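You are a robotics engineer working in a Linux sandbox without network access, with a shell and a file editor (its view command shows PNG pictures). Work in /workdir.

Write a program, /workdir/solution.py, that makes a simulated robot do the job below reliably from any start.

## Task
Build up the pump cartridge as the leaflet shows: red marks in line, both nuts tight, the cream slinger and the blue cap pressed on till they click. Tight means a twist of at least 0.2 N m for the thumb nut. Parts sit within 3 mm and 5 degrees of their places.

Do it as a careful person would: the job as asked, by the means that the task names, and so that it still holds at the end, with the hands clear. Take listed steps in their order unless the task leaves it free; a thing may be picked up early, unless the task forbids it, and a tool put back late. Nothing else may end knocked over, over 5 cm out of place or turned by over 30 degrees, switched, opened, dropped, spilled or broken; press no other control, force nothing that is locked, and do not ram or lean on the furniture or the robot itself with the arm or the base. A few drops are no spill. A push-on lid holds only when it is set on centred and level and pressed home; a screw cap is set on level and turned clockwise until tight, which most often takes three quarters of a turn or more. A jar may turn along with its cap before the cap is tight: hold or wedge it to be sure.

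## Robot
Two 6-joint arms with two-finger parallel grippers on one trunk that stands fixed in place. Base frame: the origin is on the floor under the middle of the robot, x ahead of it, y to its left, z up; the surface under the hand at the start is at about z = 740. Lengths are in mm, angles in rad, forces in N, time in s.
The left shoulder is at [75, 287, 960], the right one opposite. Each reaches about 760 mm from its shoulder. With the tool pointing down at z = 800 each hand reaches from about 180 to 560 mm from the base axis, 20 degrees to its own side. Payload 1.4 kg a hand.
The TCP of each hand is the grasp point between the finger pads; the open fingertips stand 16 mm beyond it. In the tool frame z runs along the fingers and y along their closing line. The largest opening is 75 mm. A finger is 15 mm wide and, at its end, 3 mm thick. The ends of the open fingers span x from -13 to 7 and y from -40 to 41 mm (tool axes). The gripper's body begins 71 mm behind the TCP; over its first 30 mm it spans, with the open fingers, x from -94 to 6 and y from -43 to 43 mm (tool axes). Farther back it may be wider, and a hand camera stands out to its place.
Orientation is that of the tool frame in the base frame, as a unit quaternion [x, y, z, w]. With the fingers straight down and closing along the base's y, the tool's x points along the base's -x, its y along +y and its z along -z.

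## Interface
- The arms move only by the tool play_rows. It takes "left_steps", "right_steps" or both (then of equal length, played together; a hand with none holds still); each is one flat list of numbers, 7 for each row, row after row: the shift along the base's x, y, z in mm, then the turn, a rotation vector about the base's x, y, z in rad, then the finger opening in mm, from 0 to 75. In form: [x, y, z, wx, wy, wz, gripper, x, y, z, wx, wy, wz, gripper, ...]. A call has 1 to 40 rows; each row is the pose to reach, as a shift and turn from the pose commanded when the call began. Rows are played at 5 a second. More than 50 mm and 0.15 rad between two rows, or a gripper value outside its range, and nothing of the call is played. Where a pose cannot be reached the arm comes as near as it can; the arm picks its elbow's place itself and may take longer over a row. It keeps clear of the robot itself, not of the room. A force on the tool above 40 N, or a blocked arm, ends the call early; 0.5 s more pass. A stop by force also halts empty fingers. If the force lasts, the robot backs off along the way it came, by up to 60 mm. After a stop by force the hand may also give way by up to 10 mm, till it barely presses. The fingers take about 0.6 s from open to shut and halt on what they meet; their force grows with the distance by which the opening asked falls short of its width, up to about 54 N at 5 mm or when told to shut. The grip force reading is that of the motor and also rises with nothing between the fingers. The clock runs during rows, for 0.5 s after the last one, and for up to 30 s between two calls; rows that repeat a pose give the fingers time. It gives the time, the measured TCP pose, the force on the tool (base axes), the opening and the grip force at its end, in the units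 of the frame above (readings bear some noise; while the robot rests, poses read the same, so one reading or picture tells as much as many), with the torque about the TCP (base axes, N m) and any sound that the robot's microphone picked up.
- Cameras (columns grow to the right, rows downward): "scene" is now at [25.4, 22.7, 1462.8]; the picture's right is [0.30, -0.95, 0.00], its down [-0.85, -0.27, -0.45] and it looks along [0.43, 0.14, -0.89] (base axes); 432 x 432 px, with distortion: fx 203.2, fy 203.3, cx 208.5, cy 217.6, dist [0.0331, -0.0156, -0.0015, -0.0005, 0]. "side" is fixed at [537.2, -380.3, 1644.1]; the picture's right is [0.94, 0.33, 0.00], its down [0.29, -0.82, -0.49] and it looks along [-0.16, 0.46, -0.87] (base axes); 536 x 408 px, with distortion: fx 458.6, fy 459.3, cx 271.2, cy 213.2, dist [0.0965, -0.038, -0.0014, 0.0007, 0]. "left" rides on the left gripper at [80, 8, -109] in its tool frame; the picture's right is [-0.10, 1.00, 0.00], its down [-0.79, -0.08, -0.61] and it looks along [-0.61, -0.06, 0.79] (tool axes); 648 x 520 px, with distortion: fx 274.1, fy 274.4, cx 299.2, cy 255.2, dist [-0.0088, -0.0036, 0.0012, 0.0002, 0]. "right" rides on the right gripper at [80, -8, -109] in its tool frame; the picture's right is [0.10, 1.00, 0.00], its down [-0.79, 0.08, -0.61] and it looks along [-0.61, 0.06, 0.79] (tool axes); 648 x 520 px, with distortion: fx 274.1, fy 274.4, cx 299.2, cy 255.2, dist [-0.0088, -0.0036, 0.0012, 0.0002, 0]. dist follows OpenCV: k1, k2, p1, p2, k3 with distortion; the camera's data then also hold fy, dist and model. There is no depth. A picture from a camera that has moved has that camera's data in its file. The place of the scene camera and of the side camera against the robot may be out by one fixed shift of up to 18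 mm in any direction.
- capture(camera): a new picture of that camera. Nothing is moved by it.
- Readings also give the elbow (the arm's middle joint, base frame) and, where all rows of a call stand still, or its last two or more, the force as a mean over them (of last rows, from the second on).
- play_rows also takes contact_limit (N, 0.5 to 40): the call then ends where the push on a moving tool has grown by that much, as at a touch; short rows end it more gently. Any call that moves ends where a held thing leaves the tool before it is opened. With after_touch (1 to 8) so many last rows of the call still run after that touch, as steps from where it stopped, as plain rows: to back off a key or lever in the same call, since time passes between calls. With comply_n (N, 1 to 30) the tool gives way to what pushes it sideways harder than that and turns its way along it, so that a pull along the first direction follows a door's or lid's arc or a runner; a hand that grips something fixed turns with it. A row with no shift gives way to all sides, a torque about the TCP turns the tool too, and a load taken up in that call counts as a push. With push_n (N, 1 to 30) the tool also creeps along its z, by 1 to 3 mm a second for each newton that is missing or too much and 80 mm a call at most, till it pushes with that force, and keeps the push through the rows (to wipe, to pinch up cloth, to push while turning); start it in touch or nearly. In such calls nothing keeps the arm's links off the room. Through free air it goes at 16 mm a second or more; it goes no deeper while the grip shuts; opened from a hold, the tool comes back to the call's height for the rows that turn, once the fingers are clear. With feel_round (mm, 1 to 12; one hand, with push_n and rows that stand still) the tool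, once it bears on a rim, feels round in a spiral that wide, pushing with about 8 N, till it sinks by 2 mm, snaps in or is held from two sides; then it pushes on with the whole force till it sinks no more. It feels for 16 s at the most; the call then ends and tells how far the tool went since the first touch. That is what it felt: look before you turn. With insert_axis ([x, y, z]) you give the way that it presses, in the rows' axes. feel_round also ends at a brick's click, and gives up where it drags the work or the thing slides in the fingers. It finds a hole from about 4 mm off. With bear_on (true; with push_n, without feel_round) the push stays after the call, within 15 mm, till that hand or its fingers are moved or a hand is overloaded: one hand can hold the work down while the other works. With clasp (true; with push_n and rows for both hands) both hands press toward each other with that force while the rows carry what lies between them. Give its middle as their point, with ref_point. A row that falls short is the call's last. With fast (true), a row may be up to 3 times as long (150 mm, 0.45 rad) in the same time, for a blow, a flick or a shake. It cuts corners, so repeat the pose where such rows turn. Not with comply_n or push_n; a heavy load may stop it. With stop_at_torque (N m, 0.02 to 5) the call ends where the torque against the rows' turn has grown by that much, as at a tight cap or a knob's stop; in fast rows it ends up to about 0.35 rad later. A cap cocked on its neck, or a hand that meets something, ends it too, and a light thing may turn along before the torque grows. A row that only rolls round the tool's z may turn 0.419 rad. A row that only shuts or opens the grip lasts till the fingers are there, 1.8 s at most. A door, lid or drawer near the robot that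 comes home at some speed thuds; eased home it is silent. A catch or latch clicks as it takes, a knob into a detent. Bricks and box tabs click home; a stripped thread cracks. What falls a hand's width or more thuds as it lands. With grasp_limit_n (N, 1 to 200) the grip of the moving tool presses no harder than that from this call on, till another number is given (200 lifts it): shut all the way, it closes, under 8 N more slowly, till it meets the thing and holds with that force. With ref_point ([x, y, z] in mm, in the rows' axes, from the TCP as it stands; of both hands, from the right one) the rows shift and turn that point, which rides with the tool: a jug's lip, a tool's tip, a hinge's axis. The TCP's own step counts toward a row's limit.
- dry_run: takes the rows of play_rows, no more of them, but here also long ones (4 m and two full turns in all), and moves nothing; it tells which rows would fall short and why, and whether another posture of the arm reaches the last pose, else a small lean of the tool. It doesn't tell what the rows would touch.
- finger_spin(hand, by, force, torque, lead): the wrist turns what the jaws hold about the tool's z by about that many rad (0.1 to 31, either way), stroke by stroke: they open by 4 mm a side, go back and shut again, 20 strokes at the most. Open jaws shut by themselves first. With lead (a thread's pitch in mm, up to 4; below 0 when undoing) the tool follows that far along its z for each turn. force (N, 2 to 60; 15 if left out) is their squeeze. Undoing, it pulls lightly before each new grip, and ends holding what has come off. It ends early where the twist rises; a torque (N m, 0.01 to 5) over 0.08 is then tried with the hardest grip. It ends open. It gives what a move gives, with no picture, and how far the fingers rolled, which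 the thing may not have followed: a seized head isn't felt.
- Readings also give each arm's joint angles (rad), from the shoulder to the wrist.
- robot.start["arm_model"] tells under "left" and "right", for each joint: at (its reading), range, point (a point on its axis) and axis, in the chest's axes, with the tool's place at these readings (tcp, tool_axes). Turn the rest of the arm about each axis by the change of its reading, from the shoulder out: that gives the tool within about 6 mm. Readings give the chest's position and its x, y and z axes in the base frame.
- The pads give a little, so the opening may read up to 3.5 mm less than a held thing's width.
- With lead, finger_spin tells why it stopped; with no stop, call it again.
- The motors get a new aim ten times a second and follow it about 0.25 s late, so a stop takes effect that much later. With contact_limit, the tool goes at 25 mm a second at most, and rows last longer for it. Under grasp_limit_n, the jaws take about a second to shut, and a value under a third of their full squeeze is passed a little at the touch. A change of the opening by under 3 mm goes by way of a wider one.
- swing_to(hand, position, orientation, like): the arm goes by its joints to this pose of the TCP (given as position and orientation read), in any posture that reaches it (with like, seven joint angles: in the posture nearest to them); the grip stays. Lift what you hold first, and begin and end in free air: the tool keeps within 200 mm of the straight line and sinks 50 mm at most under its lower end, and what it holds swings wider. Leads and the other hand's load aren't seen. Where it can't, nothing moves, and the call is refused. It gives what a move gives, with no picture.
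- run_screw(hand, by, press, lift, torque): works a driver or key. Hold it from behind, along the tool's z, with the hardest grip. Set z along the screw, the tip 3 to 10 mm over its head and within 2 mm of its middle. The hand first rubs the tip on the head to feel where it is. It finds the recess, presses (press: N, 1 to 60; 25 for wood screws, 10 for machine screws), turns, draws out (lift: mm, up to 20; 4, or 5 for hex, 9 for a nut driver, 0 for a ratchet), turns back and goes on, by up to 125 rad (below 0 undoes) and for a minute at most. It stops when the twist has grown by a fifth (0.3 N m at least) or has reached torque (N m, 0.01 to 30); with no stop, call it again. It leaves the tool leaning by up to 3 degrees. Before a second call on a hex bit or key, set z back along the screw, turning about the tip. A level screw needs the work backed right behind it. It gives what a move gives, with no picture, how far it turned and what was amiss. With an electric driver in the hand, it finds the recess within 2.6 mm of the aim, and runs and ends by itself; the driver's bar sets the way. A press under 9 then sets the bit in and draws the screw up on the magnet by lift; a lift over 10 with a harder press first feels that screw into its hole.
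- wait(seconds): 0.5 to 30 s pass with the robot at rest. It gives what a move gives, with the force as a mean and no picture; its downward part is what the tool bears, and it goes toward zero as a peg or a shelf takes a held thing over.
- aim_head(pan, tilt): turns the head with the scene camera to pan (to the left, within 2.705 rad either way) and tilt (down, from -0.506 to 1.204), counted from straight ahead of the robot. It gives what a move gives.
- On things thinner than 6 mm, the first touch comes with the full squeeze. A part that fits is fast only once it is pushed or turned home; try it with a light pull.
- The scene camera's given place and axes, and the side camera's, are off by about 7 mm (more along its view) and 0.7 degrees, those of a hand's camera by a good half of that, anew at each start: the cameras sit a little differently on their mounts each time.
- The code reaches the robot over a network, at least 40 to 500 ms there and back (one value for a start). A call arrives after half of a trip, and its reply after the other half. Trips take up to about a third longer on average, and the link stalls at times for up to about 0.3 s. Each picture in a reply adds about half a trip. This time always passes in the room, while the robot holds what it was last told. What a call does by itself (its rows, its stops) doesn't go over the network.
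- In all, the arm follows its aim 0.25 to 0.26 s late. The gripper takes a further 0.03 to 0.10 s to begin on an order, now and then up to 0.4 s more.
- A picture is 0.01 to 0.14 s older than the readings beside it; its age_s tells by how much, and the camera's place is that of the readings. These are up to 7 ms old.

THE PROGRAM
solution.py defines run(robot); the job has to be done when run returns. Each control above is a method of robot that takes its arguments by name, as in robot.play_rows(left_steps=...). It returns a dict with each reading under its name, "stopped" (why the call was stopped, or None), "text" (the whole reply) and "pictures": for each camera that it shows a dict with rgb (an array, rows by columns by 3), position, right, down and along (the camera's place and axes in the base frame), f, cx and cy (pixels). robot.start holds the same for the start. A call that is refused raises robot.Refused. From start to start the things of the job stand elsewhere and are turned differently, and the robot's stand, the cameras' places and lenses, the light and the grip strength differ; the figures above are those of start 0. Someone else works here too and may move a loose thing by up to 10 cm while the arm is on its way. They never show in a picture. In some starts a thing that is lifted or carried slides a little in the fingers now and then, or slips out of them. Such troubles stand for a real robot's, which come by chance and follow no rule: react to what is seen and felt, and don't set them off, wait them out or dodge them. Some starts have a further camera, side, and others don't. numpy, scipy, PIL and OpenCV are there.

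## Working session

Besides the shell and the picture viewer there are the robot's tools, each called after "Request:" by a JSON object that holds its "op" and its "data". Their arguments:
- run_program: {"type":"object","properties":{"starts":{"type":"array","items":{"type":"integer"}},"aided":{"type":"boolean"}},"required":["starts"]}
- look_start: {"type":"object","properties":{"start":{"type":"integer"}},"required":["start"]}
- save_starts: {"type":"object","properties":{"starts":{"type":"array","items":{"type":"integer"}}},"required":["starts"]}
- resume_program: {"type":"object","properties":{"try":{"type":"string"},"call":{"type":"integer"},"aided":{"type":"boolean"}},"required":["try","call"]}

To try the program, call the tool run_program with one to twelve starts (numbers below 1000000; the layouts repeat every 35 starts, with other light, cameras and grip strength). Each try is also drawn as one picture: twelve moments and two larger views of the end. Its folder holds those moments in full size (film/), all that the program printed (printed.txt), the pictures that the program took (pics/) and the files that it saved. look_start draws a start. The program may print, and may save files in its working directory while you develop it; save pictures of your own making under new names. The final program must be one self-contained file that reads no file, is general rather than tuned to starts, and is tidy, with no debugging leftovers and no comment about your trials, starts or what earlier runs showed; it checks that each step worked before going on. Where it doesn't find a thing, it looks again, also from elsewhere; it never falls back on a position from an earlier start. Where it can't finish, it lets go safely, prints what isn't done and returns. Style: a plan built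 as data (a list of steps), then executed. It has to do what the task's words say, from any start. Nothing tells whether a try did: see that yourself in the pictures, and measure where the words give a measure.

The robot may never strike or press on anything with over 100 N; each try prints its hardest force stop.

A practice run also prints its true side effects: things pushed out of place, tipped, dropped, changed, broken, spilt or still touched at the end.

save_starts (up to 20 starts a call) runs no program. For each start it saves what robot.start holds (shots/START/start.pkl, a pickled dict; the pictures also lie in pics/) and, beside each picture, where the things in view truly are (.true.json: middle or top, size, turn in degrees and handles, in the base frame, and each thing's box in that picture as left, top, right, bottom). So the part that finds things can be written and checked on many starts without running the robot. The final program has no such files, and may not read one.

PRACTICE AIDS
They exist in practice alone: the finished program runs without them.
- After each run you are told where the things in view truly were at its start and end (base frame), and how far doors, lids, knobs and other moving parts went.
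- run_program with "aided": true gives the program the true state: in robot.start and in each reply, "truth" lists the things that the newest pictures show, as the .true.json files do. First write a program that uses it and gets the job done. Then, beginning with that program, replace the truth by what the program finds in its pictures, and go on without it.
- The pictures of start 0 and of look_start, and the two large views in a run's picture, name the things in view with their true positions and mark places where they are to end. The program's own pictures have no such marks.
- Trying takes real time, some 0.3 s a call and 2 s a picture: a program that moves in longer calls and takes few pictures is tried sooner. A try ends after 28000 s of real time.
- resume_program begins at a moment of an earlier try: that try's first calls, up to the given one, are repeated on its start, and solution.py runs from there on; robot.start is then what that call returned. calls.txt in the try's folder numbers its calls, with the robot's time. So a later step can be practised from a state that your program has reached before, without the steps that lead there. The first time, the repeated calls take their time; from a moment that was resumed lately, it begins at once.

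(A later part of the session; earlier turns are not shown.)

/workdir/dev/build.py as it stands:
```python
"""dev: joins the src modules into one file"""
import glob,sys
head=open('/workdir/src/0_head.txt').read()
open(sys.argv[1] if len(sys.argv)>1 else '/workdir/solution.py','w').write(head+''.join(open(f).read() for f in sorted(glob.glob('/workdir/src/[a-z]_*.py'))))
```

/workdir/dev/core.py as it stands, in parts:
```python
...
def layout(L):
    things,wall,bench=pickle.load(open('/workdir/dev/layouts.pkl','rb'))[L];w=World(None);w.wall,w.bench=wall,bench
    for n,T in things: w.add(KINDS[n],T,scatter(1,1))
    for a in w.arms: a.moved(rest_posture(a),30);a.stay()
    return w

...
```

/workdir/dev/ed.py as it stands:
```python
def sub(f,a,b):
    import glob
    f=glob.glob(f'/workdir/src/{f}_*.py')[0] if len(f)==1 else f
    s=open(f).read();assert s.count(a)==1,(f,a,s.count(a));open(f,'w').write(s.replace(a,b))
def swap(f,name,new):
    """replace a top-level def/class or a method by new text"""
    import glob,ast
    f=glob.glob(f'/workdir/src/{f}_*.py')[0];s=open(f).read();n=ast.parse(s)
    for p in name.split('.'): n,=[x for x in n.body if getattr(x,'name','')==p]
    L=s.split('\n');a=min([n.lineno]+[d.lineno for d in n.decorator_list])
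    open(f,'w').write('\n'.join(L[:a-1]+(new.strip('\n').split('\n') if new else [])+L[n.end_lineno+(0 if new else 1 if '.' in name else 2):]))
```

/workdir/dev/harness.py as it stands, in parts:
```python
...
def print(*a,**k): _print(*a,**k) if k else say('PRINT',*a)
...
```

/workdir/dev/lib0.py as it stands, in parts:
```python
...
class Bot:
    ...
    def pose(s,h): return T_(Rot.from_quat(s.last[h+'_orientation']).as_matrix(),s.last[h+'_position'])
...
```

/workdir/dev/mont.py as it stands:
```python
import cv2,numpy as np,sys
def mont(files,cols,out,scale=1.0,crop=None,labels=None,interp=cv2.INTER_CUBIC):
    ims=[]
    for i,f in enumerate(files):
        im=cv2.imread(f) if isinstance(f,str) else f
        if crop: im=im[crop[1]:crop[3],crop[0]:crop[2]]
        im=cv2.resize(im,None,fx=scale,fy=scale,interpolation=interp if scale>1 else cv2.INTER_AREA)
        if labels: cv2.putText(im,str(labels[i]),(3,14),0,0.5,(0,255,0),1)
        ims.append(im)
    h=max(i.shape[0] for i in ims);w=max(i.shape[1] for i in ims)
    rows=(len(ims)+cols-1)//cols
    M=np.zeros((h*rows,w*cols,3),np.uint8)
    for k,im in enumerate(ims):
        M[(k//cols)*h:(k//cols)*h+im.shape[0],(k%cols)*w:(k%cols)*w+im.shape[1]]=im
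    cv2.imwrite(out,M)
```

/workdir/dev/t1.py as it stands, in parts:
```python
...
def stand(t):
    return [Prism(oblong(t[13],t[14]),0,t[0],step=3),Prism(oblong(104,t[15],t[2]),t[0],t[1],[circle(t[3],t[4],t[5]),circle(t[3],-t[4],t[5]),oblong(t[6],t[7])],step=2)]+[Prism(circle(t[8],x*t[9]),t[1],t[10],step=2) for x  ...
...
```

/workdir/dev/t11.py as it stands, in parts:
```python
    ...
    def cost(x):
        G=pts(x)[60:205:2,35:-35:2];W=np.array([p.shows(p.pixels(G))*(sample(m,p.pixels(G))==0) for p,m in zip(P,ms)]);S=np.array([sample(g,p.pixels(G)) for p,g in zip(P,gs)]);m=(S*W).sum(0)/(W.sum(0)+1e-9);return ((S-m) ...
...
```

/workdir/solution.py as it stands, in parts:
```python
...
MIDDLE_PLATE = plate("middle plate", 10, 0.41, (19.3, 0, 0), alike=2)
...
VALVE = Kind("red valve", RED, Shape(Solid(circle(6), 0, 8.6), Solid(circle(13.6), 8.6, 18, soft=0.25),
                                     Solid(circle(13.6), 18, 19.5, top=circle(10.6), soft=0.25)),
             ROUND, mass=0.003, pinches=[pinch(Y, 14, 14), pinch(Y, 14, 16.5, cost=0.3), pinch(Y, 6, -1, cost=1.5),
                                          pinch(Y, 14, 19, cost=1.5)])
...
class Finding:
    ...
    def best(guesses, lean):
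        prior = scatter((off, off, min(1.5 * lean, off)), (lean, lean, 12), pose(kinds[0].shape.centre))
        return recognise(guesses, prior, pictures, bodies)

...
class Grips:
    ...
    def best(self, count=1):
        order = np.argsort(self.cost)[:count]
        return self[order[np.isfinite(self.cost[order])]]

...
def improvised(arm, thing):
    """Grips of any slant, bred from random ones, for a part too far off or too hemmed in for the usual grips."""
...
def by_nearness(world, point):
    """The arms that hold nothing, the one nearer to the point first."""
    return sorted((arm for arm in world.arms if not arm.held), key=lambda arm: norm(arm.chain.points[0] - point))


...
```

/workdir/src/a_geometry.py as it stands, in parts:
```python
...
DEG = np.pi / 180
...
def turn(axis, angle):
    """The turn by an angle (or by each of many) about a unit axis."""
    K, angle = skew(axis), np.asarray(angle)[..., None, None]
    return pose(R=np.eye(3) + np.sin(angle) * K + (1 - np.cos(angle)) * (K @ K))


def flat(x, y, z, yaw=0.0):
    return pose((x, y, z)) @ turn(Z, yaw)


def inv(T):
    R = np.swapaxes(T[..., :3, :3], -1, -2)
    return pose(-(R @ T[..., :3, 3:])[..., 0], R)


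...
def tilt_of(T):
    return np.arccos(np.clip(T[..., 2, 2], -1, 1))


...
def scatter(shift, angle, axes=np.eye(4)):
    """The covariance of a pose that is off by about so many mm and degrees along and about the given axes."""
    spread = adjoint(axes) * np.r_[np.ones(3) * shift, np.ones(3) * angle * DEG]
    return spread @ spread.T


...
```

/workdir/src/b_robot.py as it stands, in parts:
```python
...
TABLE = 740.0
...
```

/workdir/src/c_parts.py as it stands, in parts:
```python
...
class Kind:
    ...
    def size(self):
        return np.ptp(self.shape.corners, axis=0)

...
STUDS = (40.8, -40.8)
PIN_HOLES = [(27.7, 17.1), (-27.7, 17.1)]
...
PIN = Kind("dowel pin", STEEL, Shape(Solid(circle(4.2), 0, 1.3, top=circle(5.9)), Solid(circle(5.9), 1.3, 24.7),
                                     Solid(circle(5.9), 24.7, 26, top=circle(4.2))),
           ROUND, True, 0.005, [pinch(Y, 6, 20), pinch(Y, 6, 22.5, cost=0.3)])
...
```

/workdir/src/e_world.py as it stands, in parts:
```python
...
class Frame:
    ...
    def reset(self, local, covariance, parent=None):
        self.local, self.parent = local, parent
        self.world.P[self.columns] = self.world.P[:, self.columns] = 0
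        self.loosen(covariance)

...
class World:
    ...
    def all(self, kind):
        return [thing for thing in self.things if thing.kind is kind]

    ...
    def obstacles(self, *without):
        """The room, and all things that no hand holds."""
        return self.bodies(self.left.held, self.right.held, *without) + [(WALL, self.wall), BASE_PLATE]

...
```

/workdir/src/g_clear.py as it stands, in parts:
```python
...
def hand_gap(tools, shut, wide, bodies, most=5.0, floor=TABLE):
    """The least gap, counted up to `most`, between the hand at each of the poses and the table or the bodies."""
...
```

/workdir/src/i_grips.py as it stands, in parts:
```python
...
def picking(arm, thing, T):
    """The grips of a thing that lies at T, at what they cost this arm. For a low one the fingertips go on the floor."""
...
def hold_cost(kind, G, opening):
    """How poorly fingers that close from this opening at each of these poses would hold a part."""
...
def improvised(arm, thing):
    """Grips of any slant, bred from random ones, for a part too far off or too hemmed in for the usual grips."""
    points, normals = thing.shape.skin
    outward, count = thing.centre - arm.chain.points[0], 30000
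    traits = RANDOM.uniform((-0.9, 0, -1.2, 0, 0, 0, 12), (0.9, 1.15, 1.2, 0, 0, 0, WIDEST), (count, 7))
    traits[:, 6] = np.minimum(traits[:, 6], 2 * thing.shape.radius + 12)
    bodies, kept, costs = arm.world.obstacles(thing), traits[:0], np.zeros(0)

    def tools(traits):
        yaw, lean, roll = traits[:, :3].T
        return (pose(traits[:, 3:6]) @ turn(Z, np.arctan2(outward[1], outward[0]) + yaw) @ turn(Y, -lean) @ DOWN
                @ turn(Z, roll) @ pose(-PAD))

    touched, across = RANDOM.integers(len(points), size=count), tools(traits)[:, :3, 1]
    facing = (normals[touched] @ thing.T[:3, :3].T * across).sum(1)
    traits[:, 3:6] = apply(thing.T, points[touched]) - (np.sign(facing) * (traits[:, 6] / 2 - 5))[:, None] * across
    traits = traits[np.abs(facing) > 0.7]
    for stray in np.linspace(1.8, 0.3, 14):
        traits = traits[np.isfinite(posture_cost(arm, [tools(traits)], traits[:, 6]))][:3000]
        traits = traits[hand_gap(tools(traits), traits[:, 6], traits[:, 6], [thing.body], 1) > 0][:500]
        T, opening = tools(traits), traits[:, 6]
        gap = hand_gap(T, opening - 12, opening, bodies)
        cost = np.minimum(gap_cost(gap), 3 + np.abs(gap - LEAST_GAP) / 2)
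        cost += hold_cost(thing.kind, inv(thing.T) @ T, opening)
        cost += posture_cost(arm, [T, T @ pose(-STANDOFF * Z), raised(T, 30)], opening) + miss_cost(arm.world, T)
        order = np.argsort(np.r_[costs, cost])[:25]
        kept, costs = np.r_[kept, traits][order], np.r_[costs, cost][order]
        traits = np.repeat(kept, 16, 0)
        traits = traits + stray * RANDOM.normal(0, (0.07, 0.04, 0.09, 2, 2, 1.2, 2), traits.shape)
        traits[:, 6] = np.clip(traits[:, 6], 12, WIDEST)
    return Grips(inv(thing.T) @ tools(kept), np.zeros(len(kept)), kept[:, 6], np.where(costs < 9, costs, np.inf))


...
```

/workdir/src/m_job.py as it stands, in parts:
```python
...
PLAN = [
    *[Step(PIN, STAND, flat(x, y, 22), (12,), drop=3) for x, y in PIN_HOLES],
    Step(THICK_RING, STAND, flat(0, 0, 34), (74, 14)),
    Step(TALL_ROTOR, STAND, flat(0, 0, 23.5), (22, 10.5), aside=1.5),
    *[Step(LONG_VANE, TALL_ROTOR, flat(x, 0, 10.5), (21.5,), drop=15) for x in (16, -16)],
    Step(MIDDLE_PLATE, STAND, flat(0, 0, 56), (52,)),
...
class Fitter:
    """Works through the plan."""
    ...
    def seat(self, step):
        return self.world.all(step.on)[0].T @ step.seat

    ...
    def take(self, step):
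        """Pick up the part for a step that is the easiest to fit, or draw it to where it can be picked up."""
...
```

View /workdir/v/b.png

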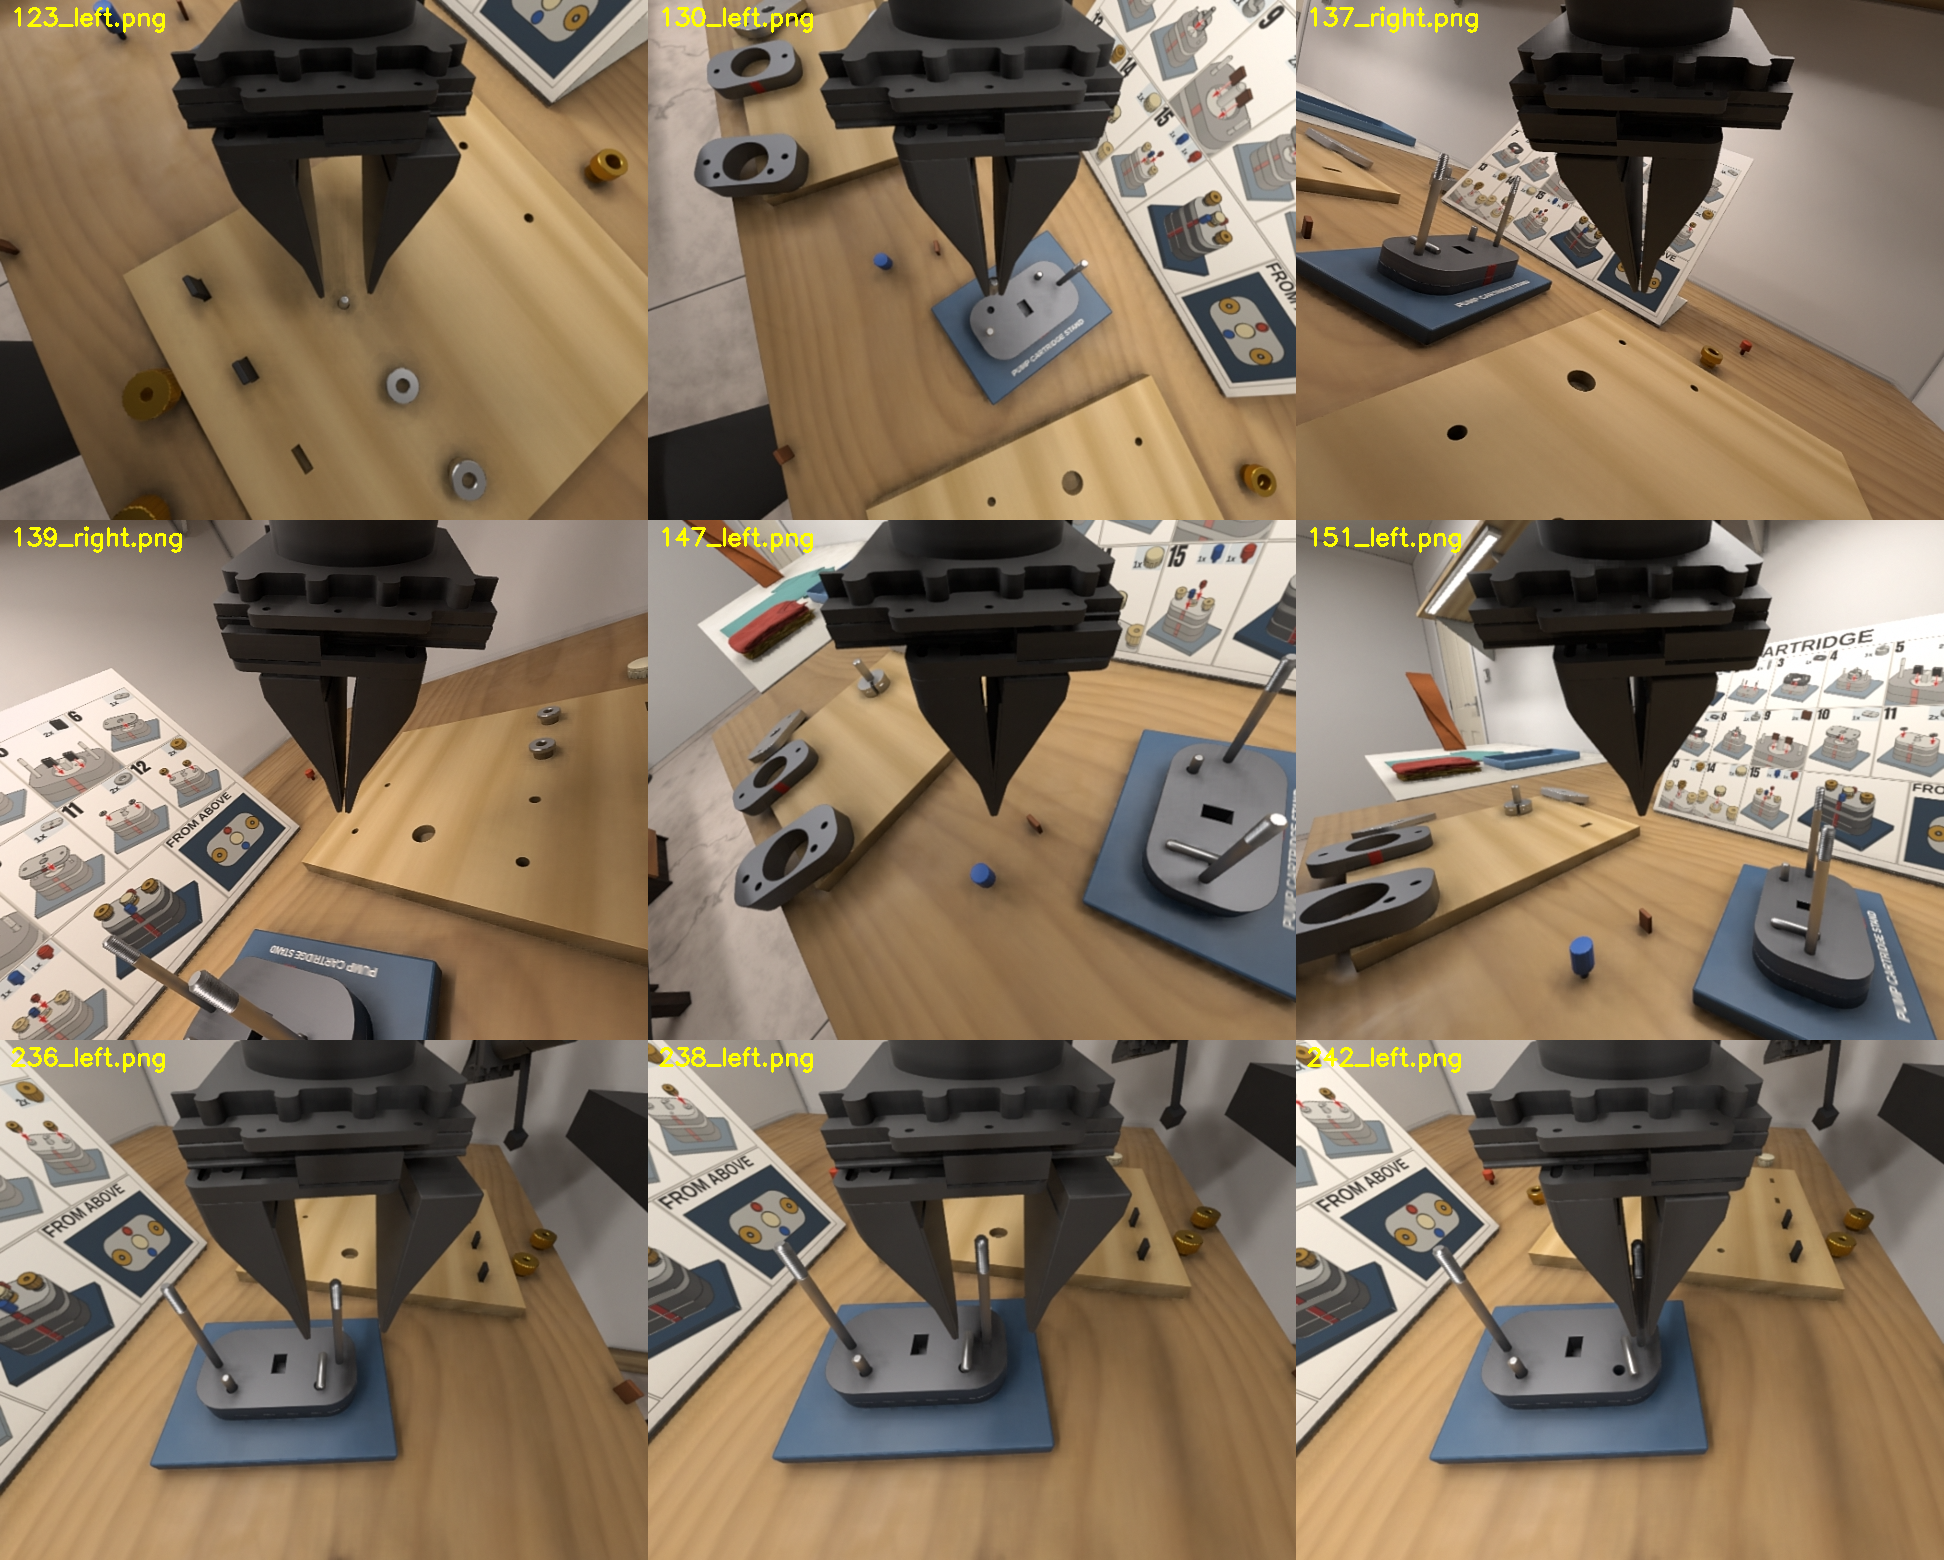

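```bash
cd /workdir; sed -n '/^def hand_distance/,/^def ball_gap/p' src/g_clear.py | head -50; grep -n "^STAND\|^PIN\|^STUDS" -A3 src/c_parts.py | head -30; cd dev; cat > e97.py <<'EOF'
from ed import *
sub('i','''        cost += hold_cost(thing.kind, inv(thing.T) @ T, opening)
''','''        catches_stand = hand_gap(T, np.minimum(opening - 12, thing.kind.size[1]), opening, stand, floor=0) < -0.5
        cost += np.where(catches_stand, np.inf, hold_cost(thing.kind, inv(thing.T) @ T, opening))
''')
sub('i','''    bodies, kept, costs = arm.world.obstacles(thing), traits[:0], np.zeros(0)
''','''    bodies, stand, kept, costs = arm.world.obstacles(thing), [arm.world.stand.body], traits[:0], np.zeros(0)
''')
EOF
cat > t92.py <<'EOF'
from core import *
import core
w=layout(9);arm=w.left
f=Fitter.__new__(Fitter);f.world,f.wishes,f.placed=w,{},{}
w.stand.reset(flat(495,65,TABLE,15*DEG),scatter(1,1))
a,c=w.all(PIN);a.reset(f.seat(PLAN[0]),scatter(1,1));a.fitted=True
x,y=PIN_HOLES[1]
T=w.stand.T@pose((x+np.sign(x)*2,y-np.sign(y)*8,37.1))@turn(Z,95*DEG)@turn(Y,90*DEG)@pose(-PIN.shape.centre)
c.reset(T,scatter(1,1));print(PIN_HOLES,STUDS,PIN.size,'regular',[picking(h,c,c.T).cost.min() for h in w.arms])
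def show(n,a,p,g,s=None):
    T=(p.T@g.G)[None];print(n,a.name,round(g.cost,2),g.opening,'lean',180-tilt_of(T)/DEG,'stand gap',hand_gap(T,np.array([4.]),np.array([max(g.opening,4)]),[w.stand.body]),s,flush=True)
core.pick=lambda *a:show('pick',*a);core.drag=lambda *a:show('drag',*a)
t=time.time();f.take(PLAN[1]);print(time.time()-t)
EOF
(timeout 70 python t92.py > /tmp/old.txt 2>&1 &) ; sleep 3; python e97.py; timeout 70 python t92.py; echo old; cat /tmp/old.txt
```

```text
def hand_distance(points, shut, wide):
    """How far points in the tool's frame are from a hand whose fingers move between two openings."""
    x, y, z = points[..., 0], np.abs(points[..., 1]), points[..., 2]
    back, inside, outside = (np.interp(z, CUTS[0], CUTS[k]) for k in (1, 3, 4))
    fingers = box_distance(np.maximum(0.76 * (back - x), x - 7),
                           np.maximum(shut / 2 + inside - y, y - wide / 2 - outside), np.maximum(z - TIP, -70 - z))
    return np.minimum(fingers, np.maximum.reduce([np.abs(x + 43) - 54, y - 46, np.abs(z + 127) - 66]))


def hand_gap(tools, shut, wide, bodies, most=5.0, floor=TABLE):
    """The least gap, counted up to `most`, between the hand at each of the poses and the table or the bodies."""
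    shut, wide = (np.broadcast_to(opening, len(tools)) for opening in (shut, wide))
    corners = apply(tools, spread(HAND_CORNERS, wide))
    gap = (corners[..., 2] - floor - HAND_CORNERS[:, 3]).min(1, initial=most)
    for shape, T in bodies:
        balls = apply(inv(T) @ tools, spread(HAND_BALLS, wide))
        rough = shape.hull.distance(balls.reshape(-1, 3)).reshape(balls.shape[:2]) - HAND_BALLS[:, 3]
        close = np.flatnonzero((rough.min(1) < most + 8) & (gap > -2))
        for some in np.split(close, range(100, len(close), 100)) if len(close) else ():
            faces = shape.distance(apply(inv(T), corners[some]), 50) - HAND_CORNERS[:, 3]
            edges = hand_distance(apply(inv(tools[some]) @ T, shape.cloud), shut[some, None], wide[some, None])
            gap[some] = np.minimum.reduce([gap[some], faces.min(1), edges.min(1)])
    return gap


def link_balls(arm, q):
    """Balls round the upper arm (three), the forearm (three) and the wrist (two), for each posture."""
    p = np.moveaxis(arm.chain.frames(q)[1], -2, 0)
    middles = [p[k] + share * (p[k + 1] - p[k]) for k, share in
               ((1, 0.35), (1, 0.68), (1, 1), (2, 0.25), (2, 0.5), (2, 0.75), (3, 0), (3, 1))]
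    return np.stack(middles, -2), np.array([45, 45, 65, 70, 62, 55, 58, 58])


def hand_balls(arm, q, opening):
    balls = HAND_BALLS
    if arm.held:
        size, centre = arm.held.kind.size, arm.held.shape.centre
        counts = np.ceil(size / 27).astype(int)
        middles = centre + ((np.array(list(np.ndindex(*counts))) + 0.5) / counts - 0.5) * size
        balls = np.r_[balls, [(*middle, norm(size / counts) / 2, 0) for middle in apply(arm.held.local, middles)]]
    return apply(arm.forward(q), spread(balls, opening)), balls[:, 3]


def ball_gap(one, other):
51:STUDS = (40.8, -40.8)
52:PIN_HOLES = [(27.7, 17.1), (-27.7, 17.1)]
53-SLOT = oblong(9.4, 15.4)
54-PORT = 21.5
55-TRAY_SLOT = (96, -68, 0)
--
84:STAND = Kind("stand", NAVY, Shape(
85-    Solid(oblong(150, 110), 2.3, 13.7, soft=0.4),
86-    Solid(oblong(104, 60, 21), 13.7, 34, pits=[SLOT, *[circle(7.1, *hole) for hole in PIN_HOLES]]),
87-    *[Solid(circle(5.7, x), 34, 108.5, soft=0.3) for x in STUDS]),
--
90:STAND_SWEEP = Shape(Solid(oblong(190, 150), 0, 60))
91-LEAFLET = Kind("leaflet", WHITE, Shape(Solid(oblong(170, 420), 0, 262, top=oblong(4, 420, x=68), soft=2)))
92-PLATE_TRAY = Kind("plate tray", WOOD, Shape(Solid(oblong(280, 260), 0, 15, soft=0.5,
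93-                                                  pits=[oblong(15.4, 9.4, 0, *TRAY_SLOT[:2])])))
--
111:PIN = Kind("dowel pin", STEEL, Shape(Solid(circle(4.2), 0, 1.3, top=circle(5.9)), Solid(circle(5.9), 1.3, 24.7),
112-                                     Solid(circle(5.9), 24.7, 26, top=circle(4.2))),
113-           ROUND, True, 0.005, [pinch(Y, 6, 20), pinch(Y, 6, 22.5, cost=0.3)])
114-WASHER = Kind("washer", STEEL, Shape(Solid(circle(18), 0, 4, bores=[(7.6, 0, 0)])), ROUND, True, 0.005,
[(27.7, 17.1), (-27.7, 17.1)] (40.8, -40.8) [ 5.9  5.9 26. ] regular [np.float64(2.843520272908801), np.float64(2.4330439402876127)]
pick left 2.86 22.0 lean [60.] stand gap [-0.09] None
2.2891783714294434
old
[(27.7, 17.1), (-27.7, 17.1)] (40.8, -40.8) [ 5.9  5.9 26. ] regular [np.float64(2.843520272908801), np.float64(2.4330439402876127)]
pick left 2.86 22.0 lean [60.] stand gap [-0.09] None
2.228917121887207
```

```bash
cd /workdir/dev; cat > t93.py <<'EOF'
from core import *
w=layout(9);arm=w.left
w.stand.reset(flat(495,65,TABLE,15*DEG),scatter(1,1))
a,c=w.all(PIN);a.reset(w.stand.T@PLAN[0].seat,scatter(1,1));a.fitted=True
for p in ((-31,5,37.1),(-34,3,37.1)):
  c.reset(w.stand.T@pose(p)@turn(Z,80*DEG)@turn(Y,90*DEG)@pose(-PIN.shape.centre),scatter(1,1));print(p,'regular',[picking(h,c,c.T).cost.min() for h in w.arms])
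  for k in range(3):
    t=time.time();g=improvised(arm,c).best();T=c.T@g.G
    print(g.cost,g.opening,'full sweep gap',hand_gap(T,0.,g.opening,[w.stand.body]) if len(g) else '',round(time.time()-t),flush=True)
w=layout(6);c=w.all(VALVE)[0];print('L6',improvised(by_nearness(w,c.centre)[0],c).best().cost)
w=layout(4);c=w.all(MIDDLE_PLATE)[0];print('L4',improvised(by_nearness(w,c.centre)[0],c).best().cost)
EOF
(timeout 80 python t93.py > /tmp/old.txt 2>&1 &) ; sleep 3; python - <<'EOF'
from ed import *
sub('i','thing.kind.size[1]), opening, stand, floor=0) < -0.5','thing.kind.size[1] - 6), opening, stand, floor=0) < -0.5')
EOF
timeout 80 python t93.py; echo before; cat /tmp/old.txt; cd ..; python dev/build.py /tmp/solution_50.py; awk 'length>120' /tmp/solution_50.py; diff solution.py /tmp/solution_50.py
```

```text
(-31, 5, 37.1) regular [np.float64(2.5193661994500736), np.float64(4.622873172365217)]
[5.93] [47.54] full sweep gap [0.05] 4
[6.14] [62.41] full sweep gap [-0.43] 4
[5.92] [48.43] full sweep gap [-0.48] 4
(-34, 3, 37.1) regular [np.float64(2.5805797658046834), np.float64(4.922873172365217)]
[6.21] [33.01] full sweep gap [0.97] 4
[6.24] [42.21] full sweep gap [-0.33] 4
[5.8] [43.9] full sweep gap [-0.5] 4
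L6 [1.67]
L4 [3.78]
before
(-31, 5, 37.1) regular [np.float64(2.5193661994500736), np.float64(4.622873172365217)]
[] [] full sweep gap  4
[6.14] [53.76] full sweep gap [-0.2] 4
[5.97] [52.7] full sweep gap [-0.46] 4
(-34, 3, 37.1) regular [np.float64(2.5805797658046834), np.float64(4.922873172365217)]
[5.29] [36.9] full sweep gap [-2.6] 4
[6.34] [43.73] full sweep gap [-3.35] 4
[6.29] [52.01] full sweep gap [-2.12] 4
L6 [1.67]
L4 [3.78]
1811c1811
<     bodies, kept, costs = arm.world.obstacles(thing), traits[:0], np.zeros(0)
---
>     bodies, stand, kept, costs = arm.world.obstacles(thing), [arm.world.stand.body], traits[:0], np.zeros(0)
1828c1828,1829
<         cost += hold_cost(thing.kind, inv(thing.T) @ T, opening)
---
>         catches_stand = hand_gap(T, np.minimum(opening - 12, thing.kind.size[1] - 6), opening, stand, floor=0) < -0.5
>         cost += np.where(catches_stand, np.inf, hold_cost(thing.kind, inv(thing.T) @ T, opening))
```

```bash
cd /workdir; python dev/build.py; cp solution.py dev/solution_50.py; python -c "import solution"
```

```text
(no output)
```

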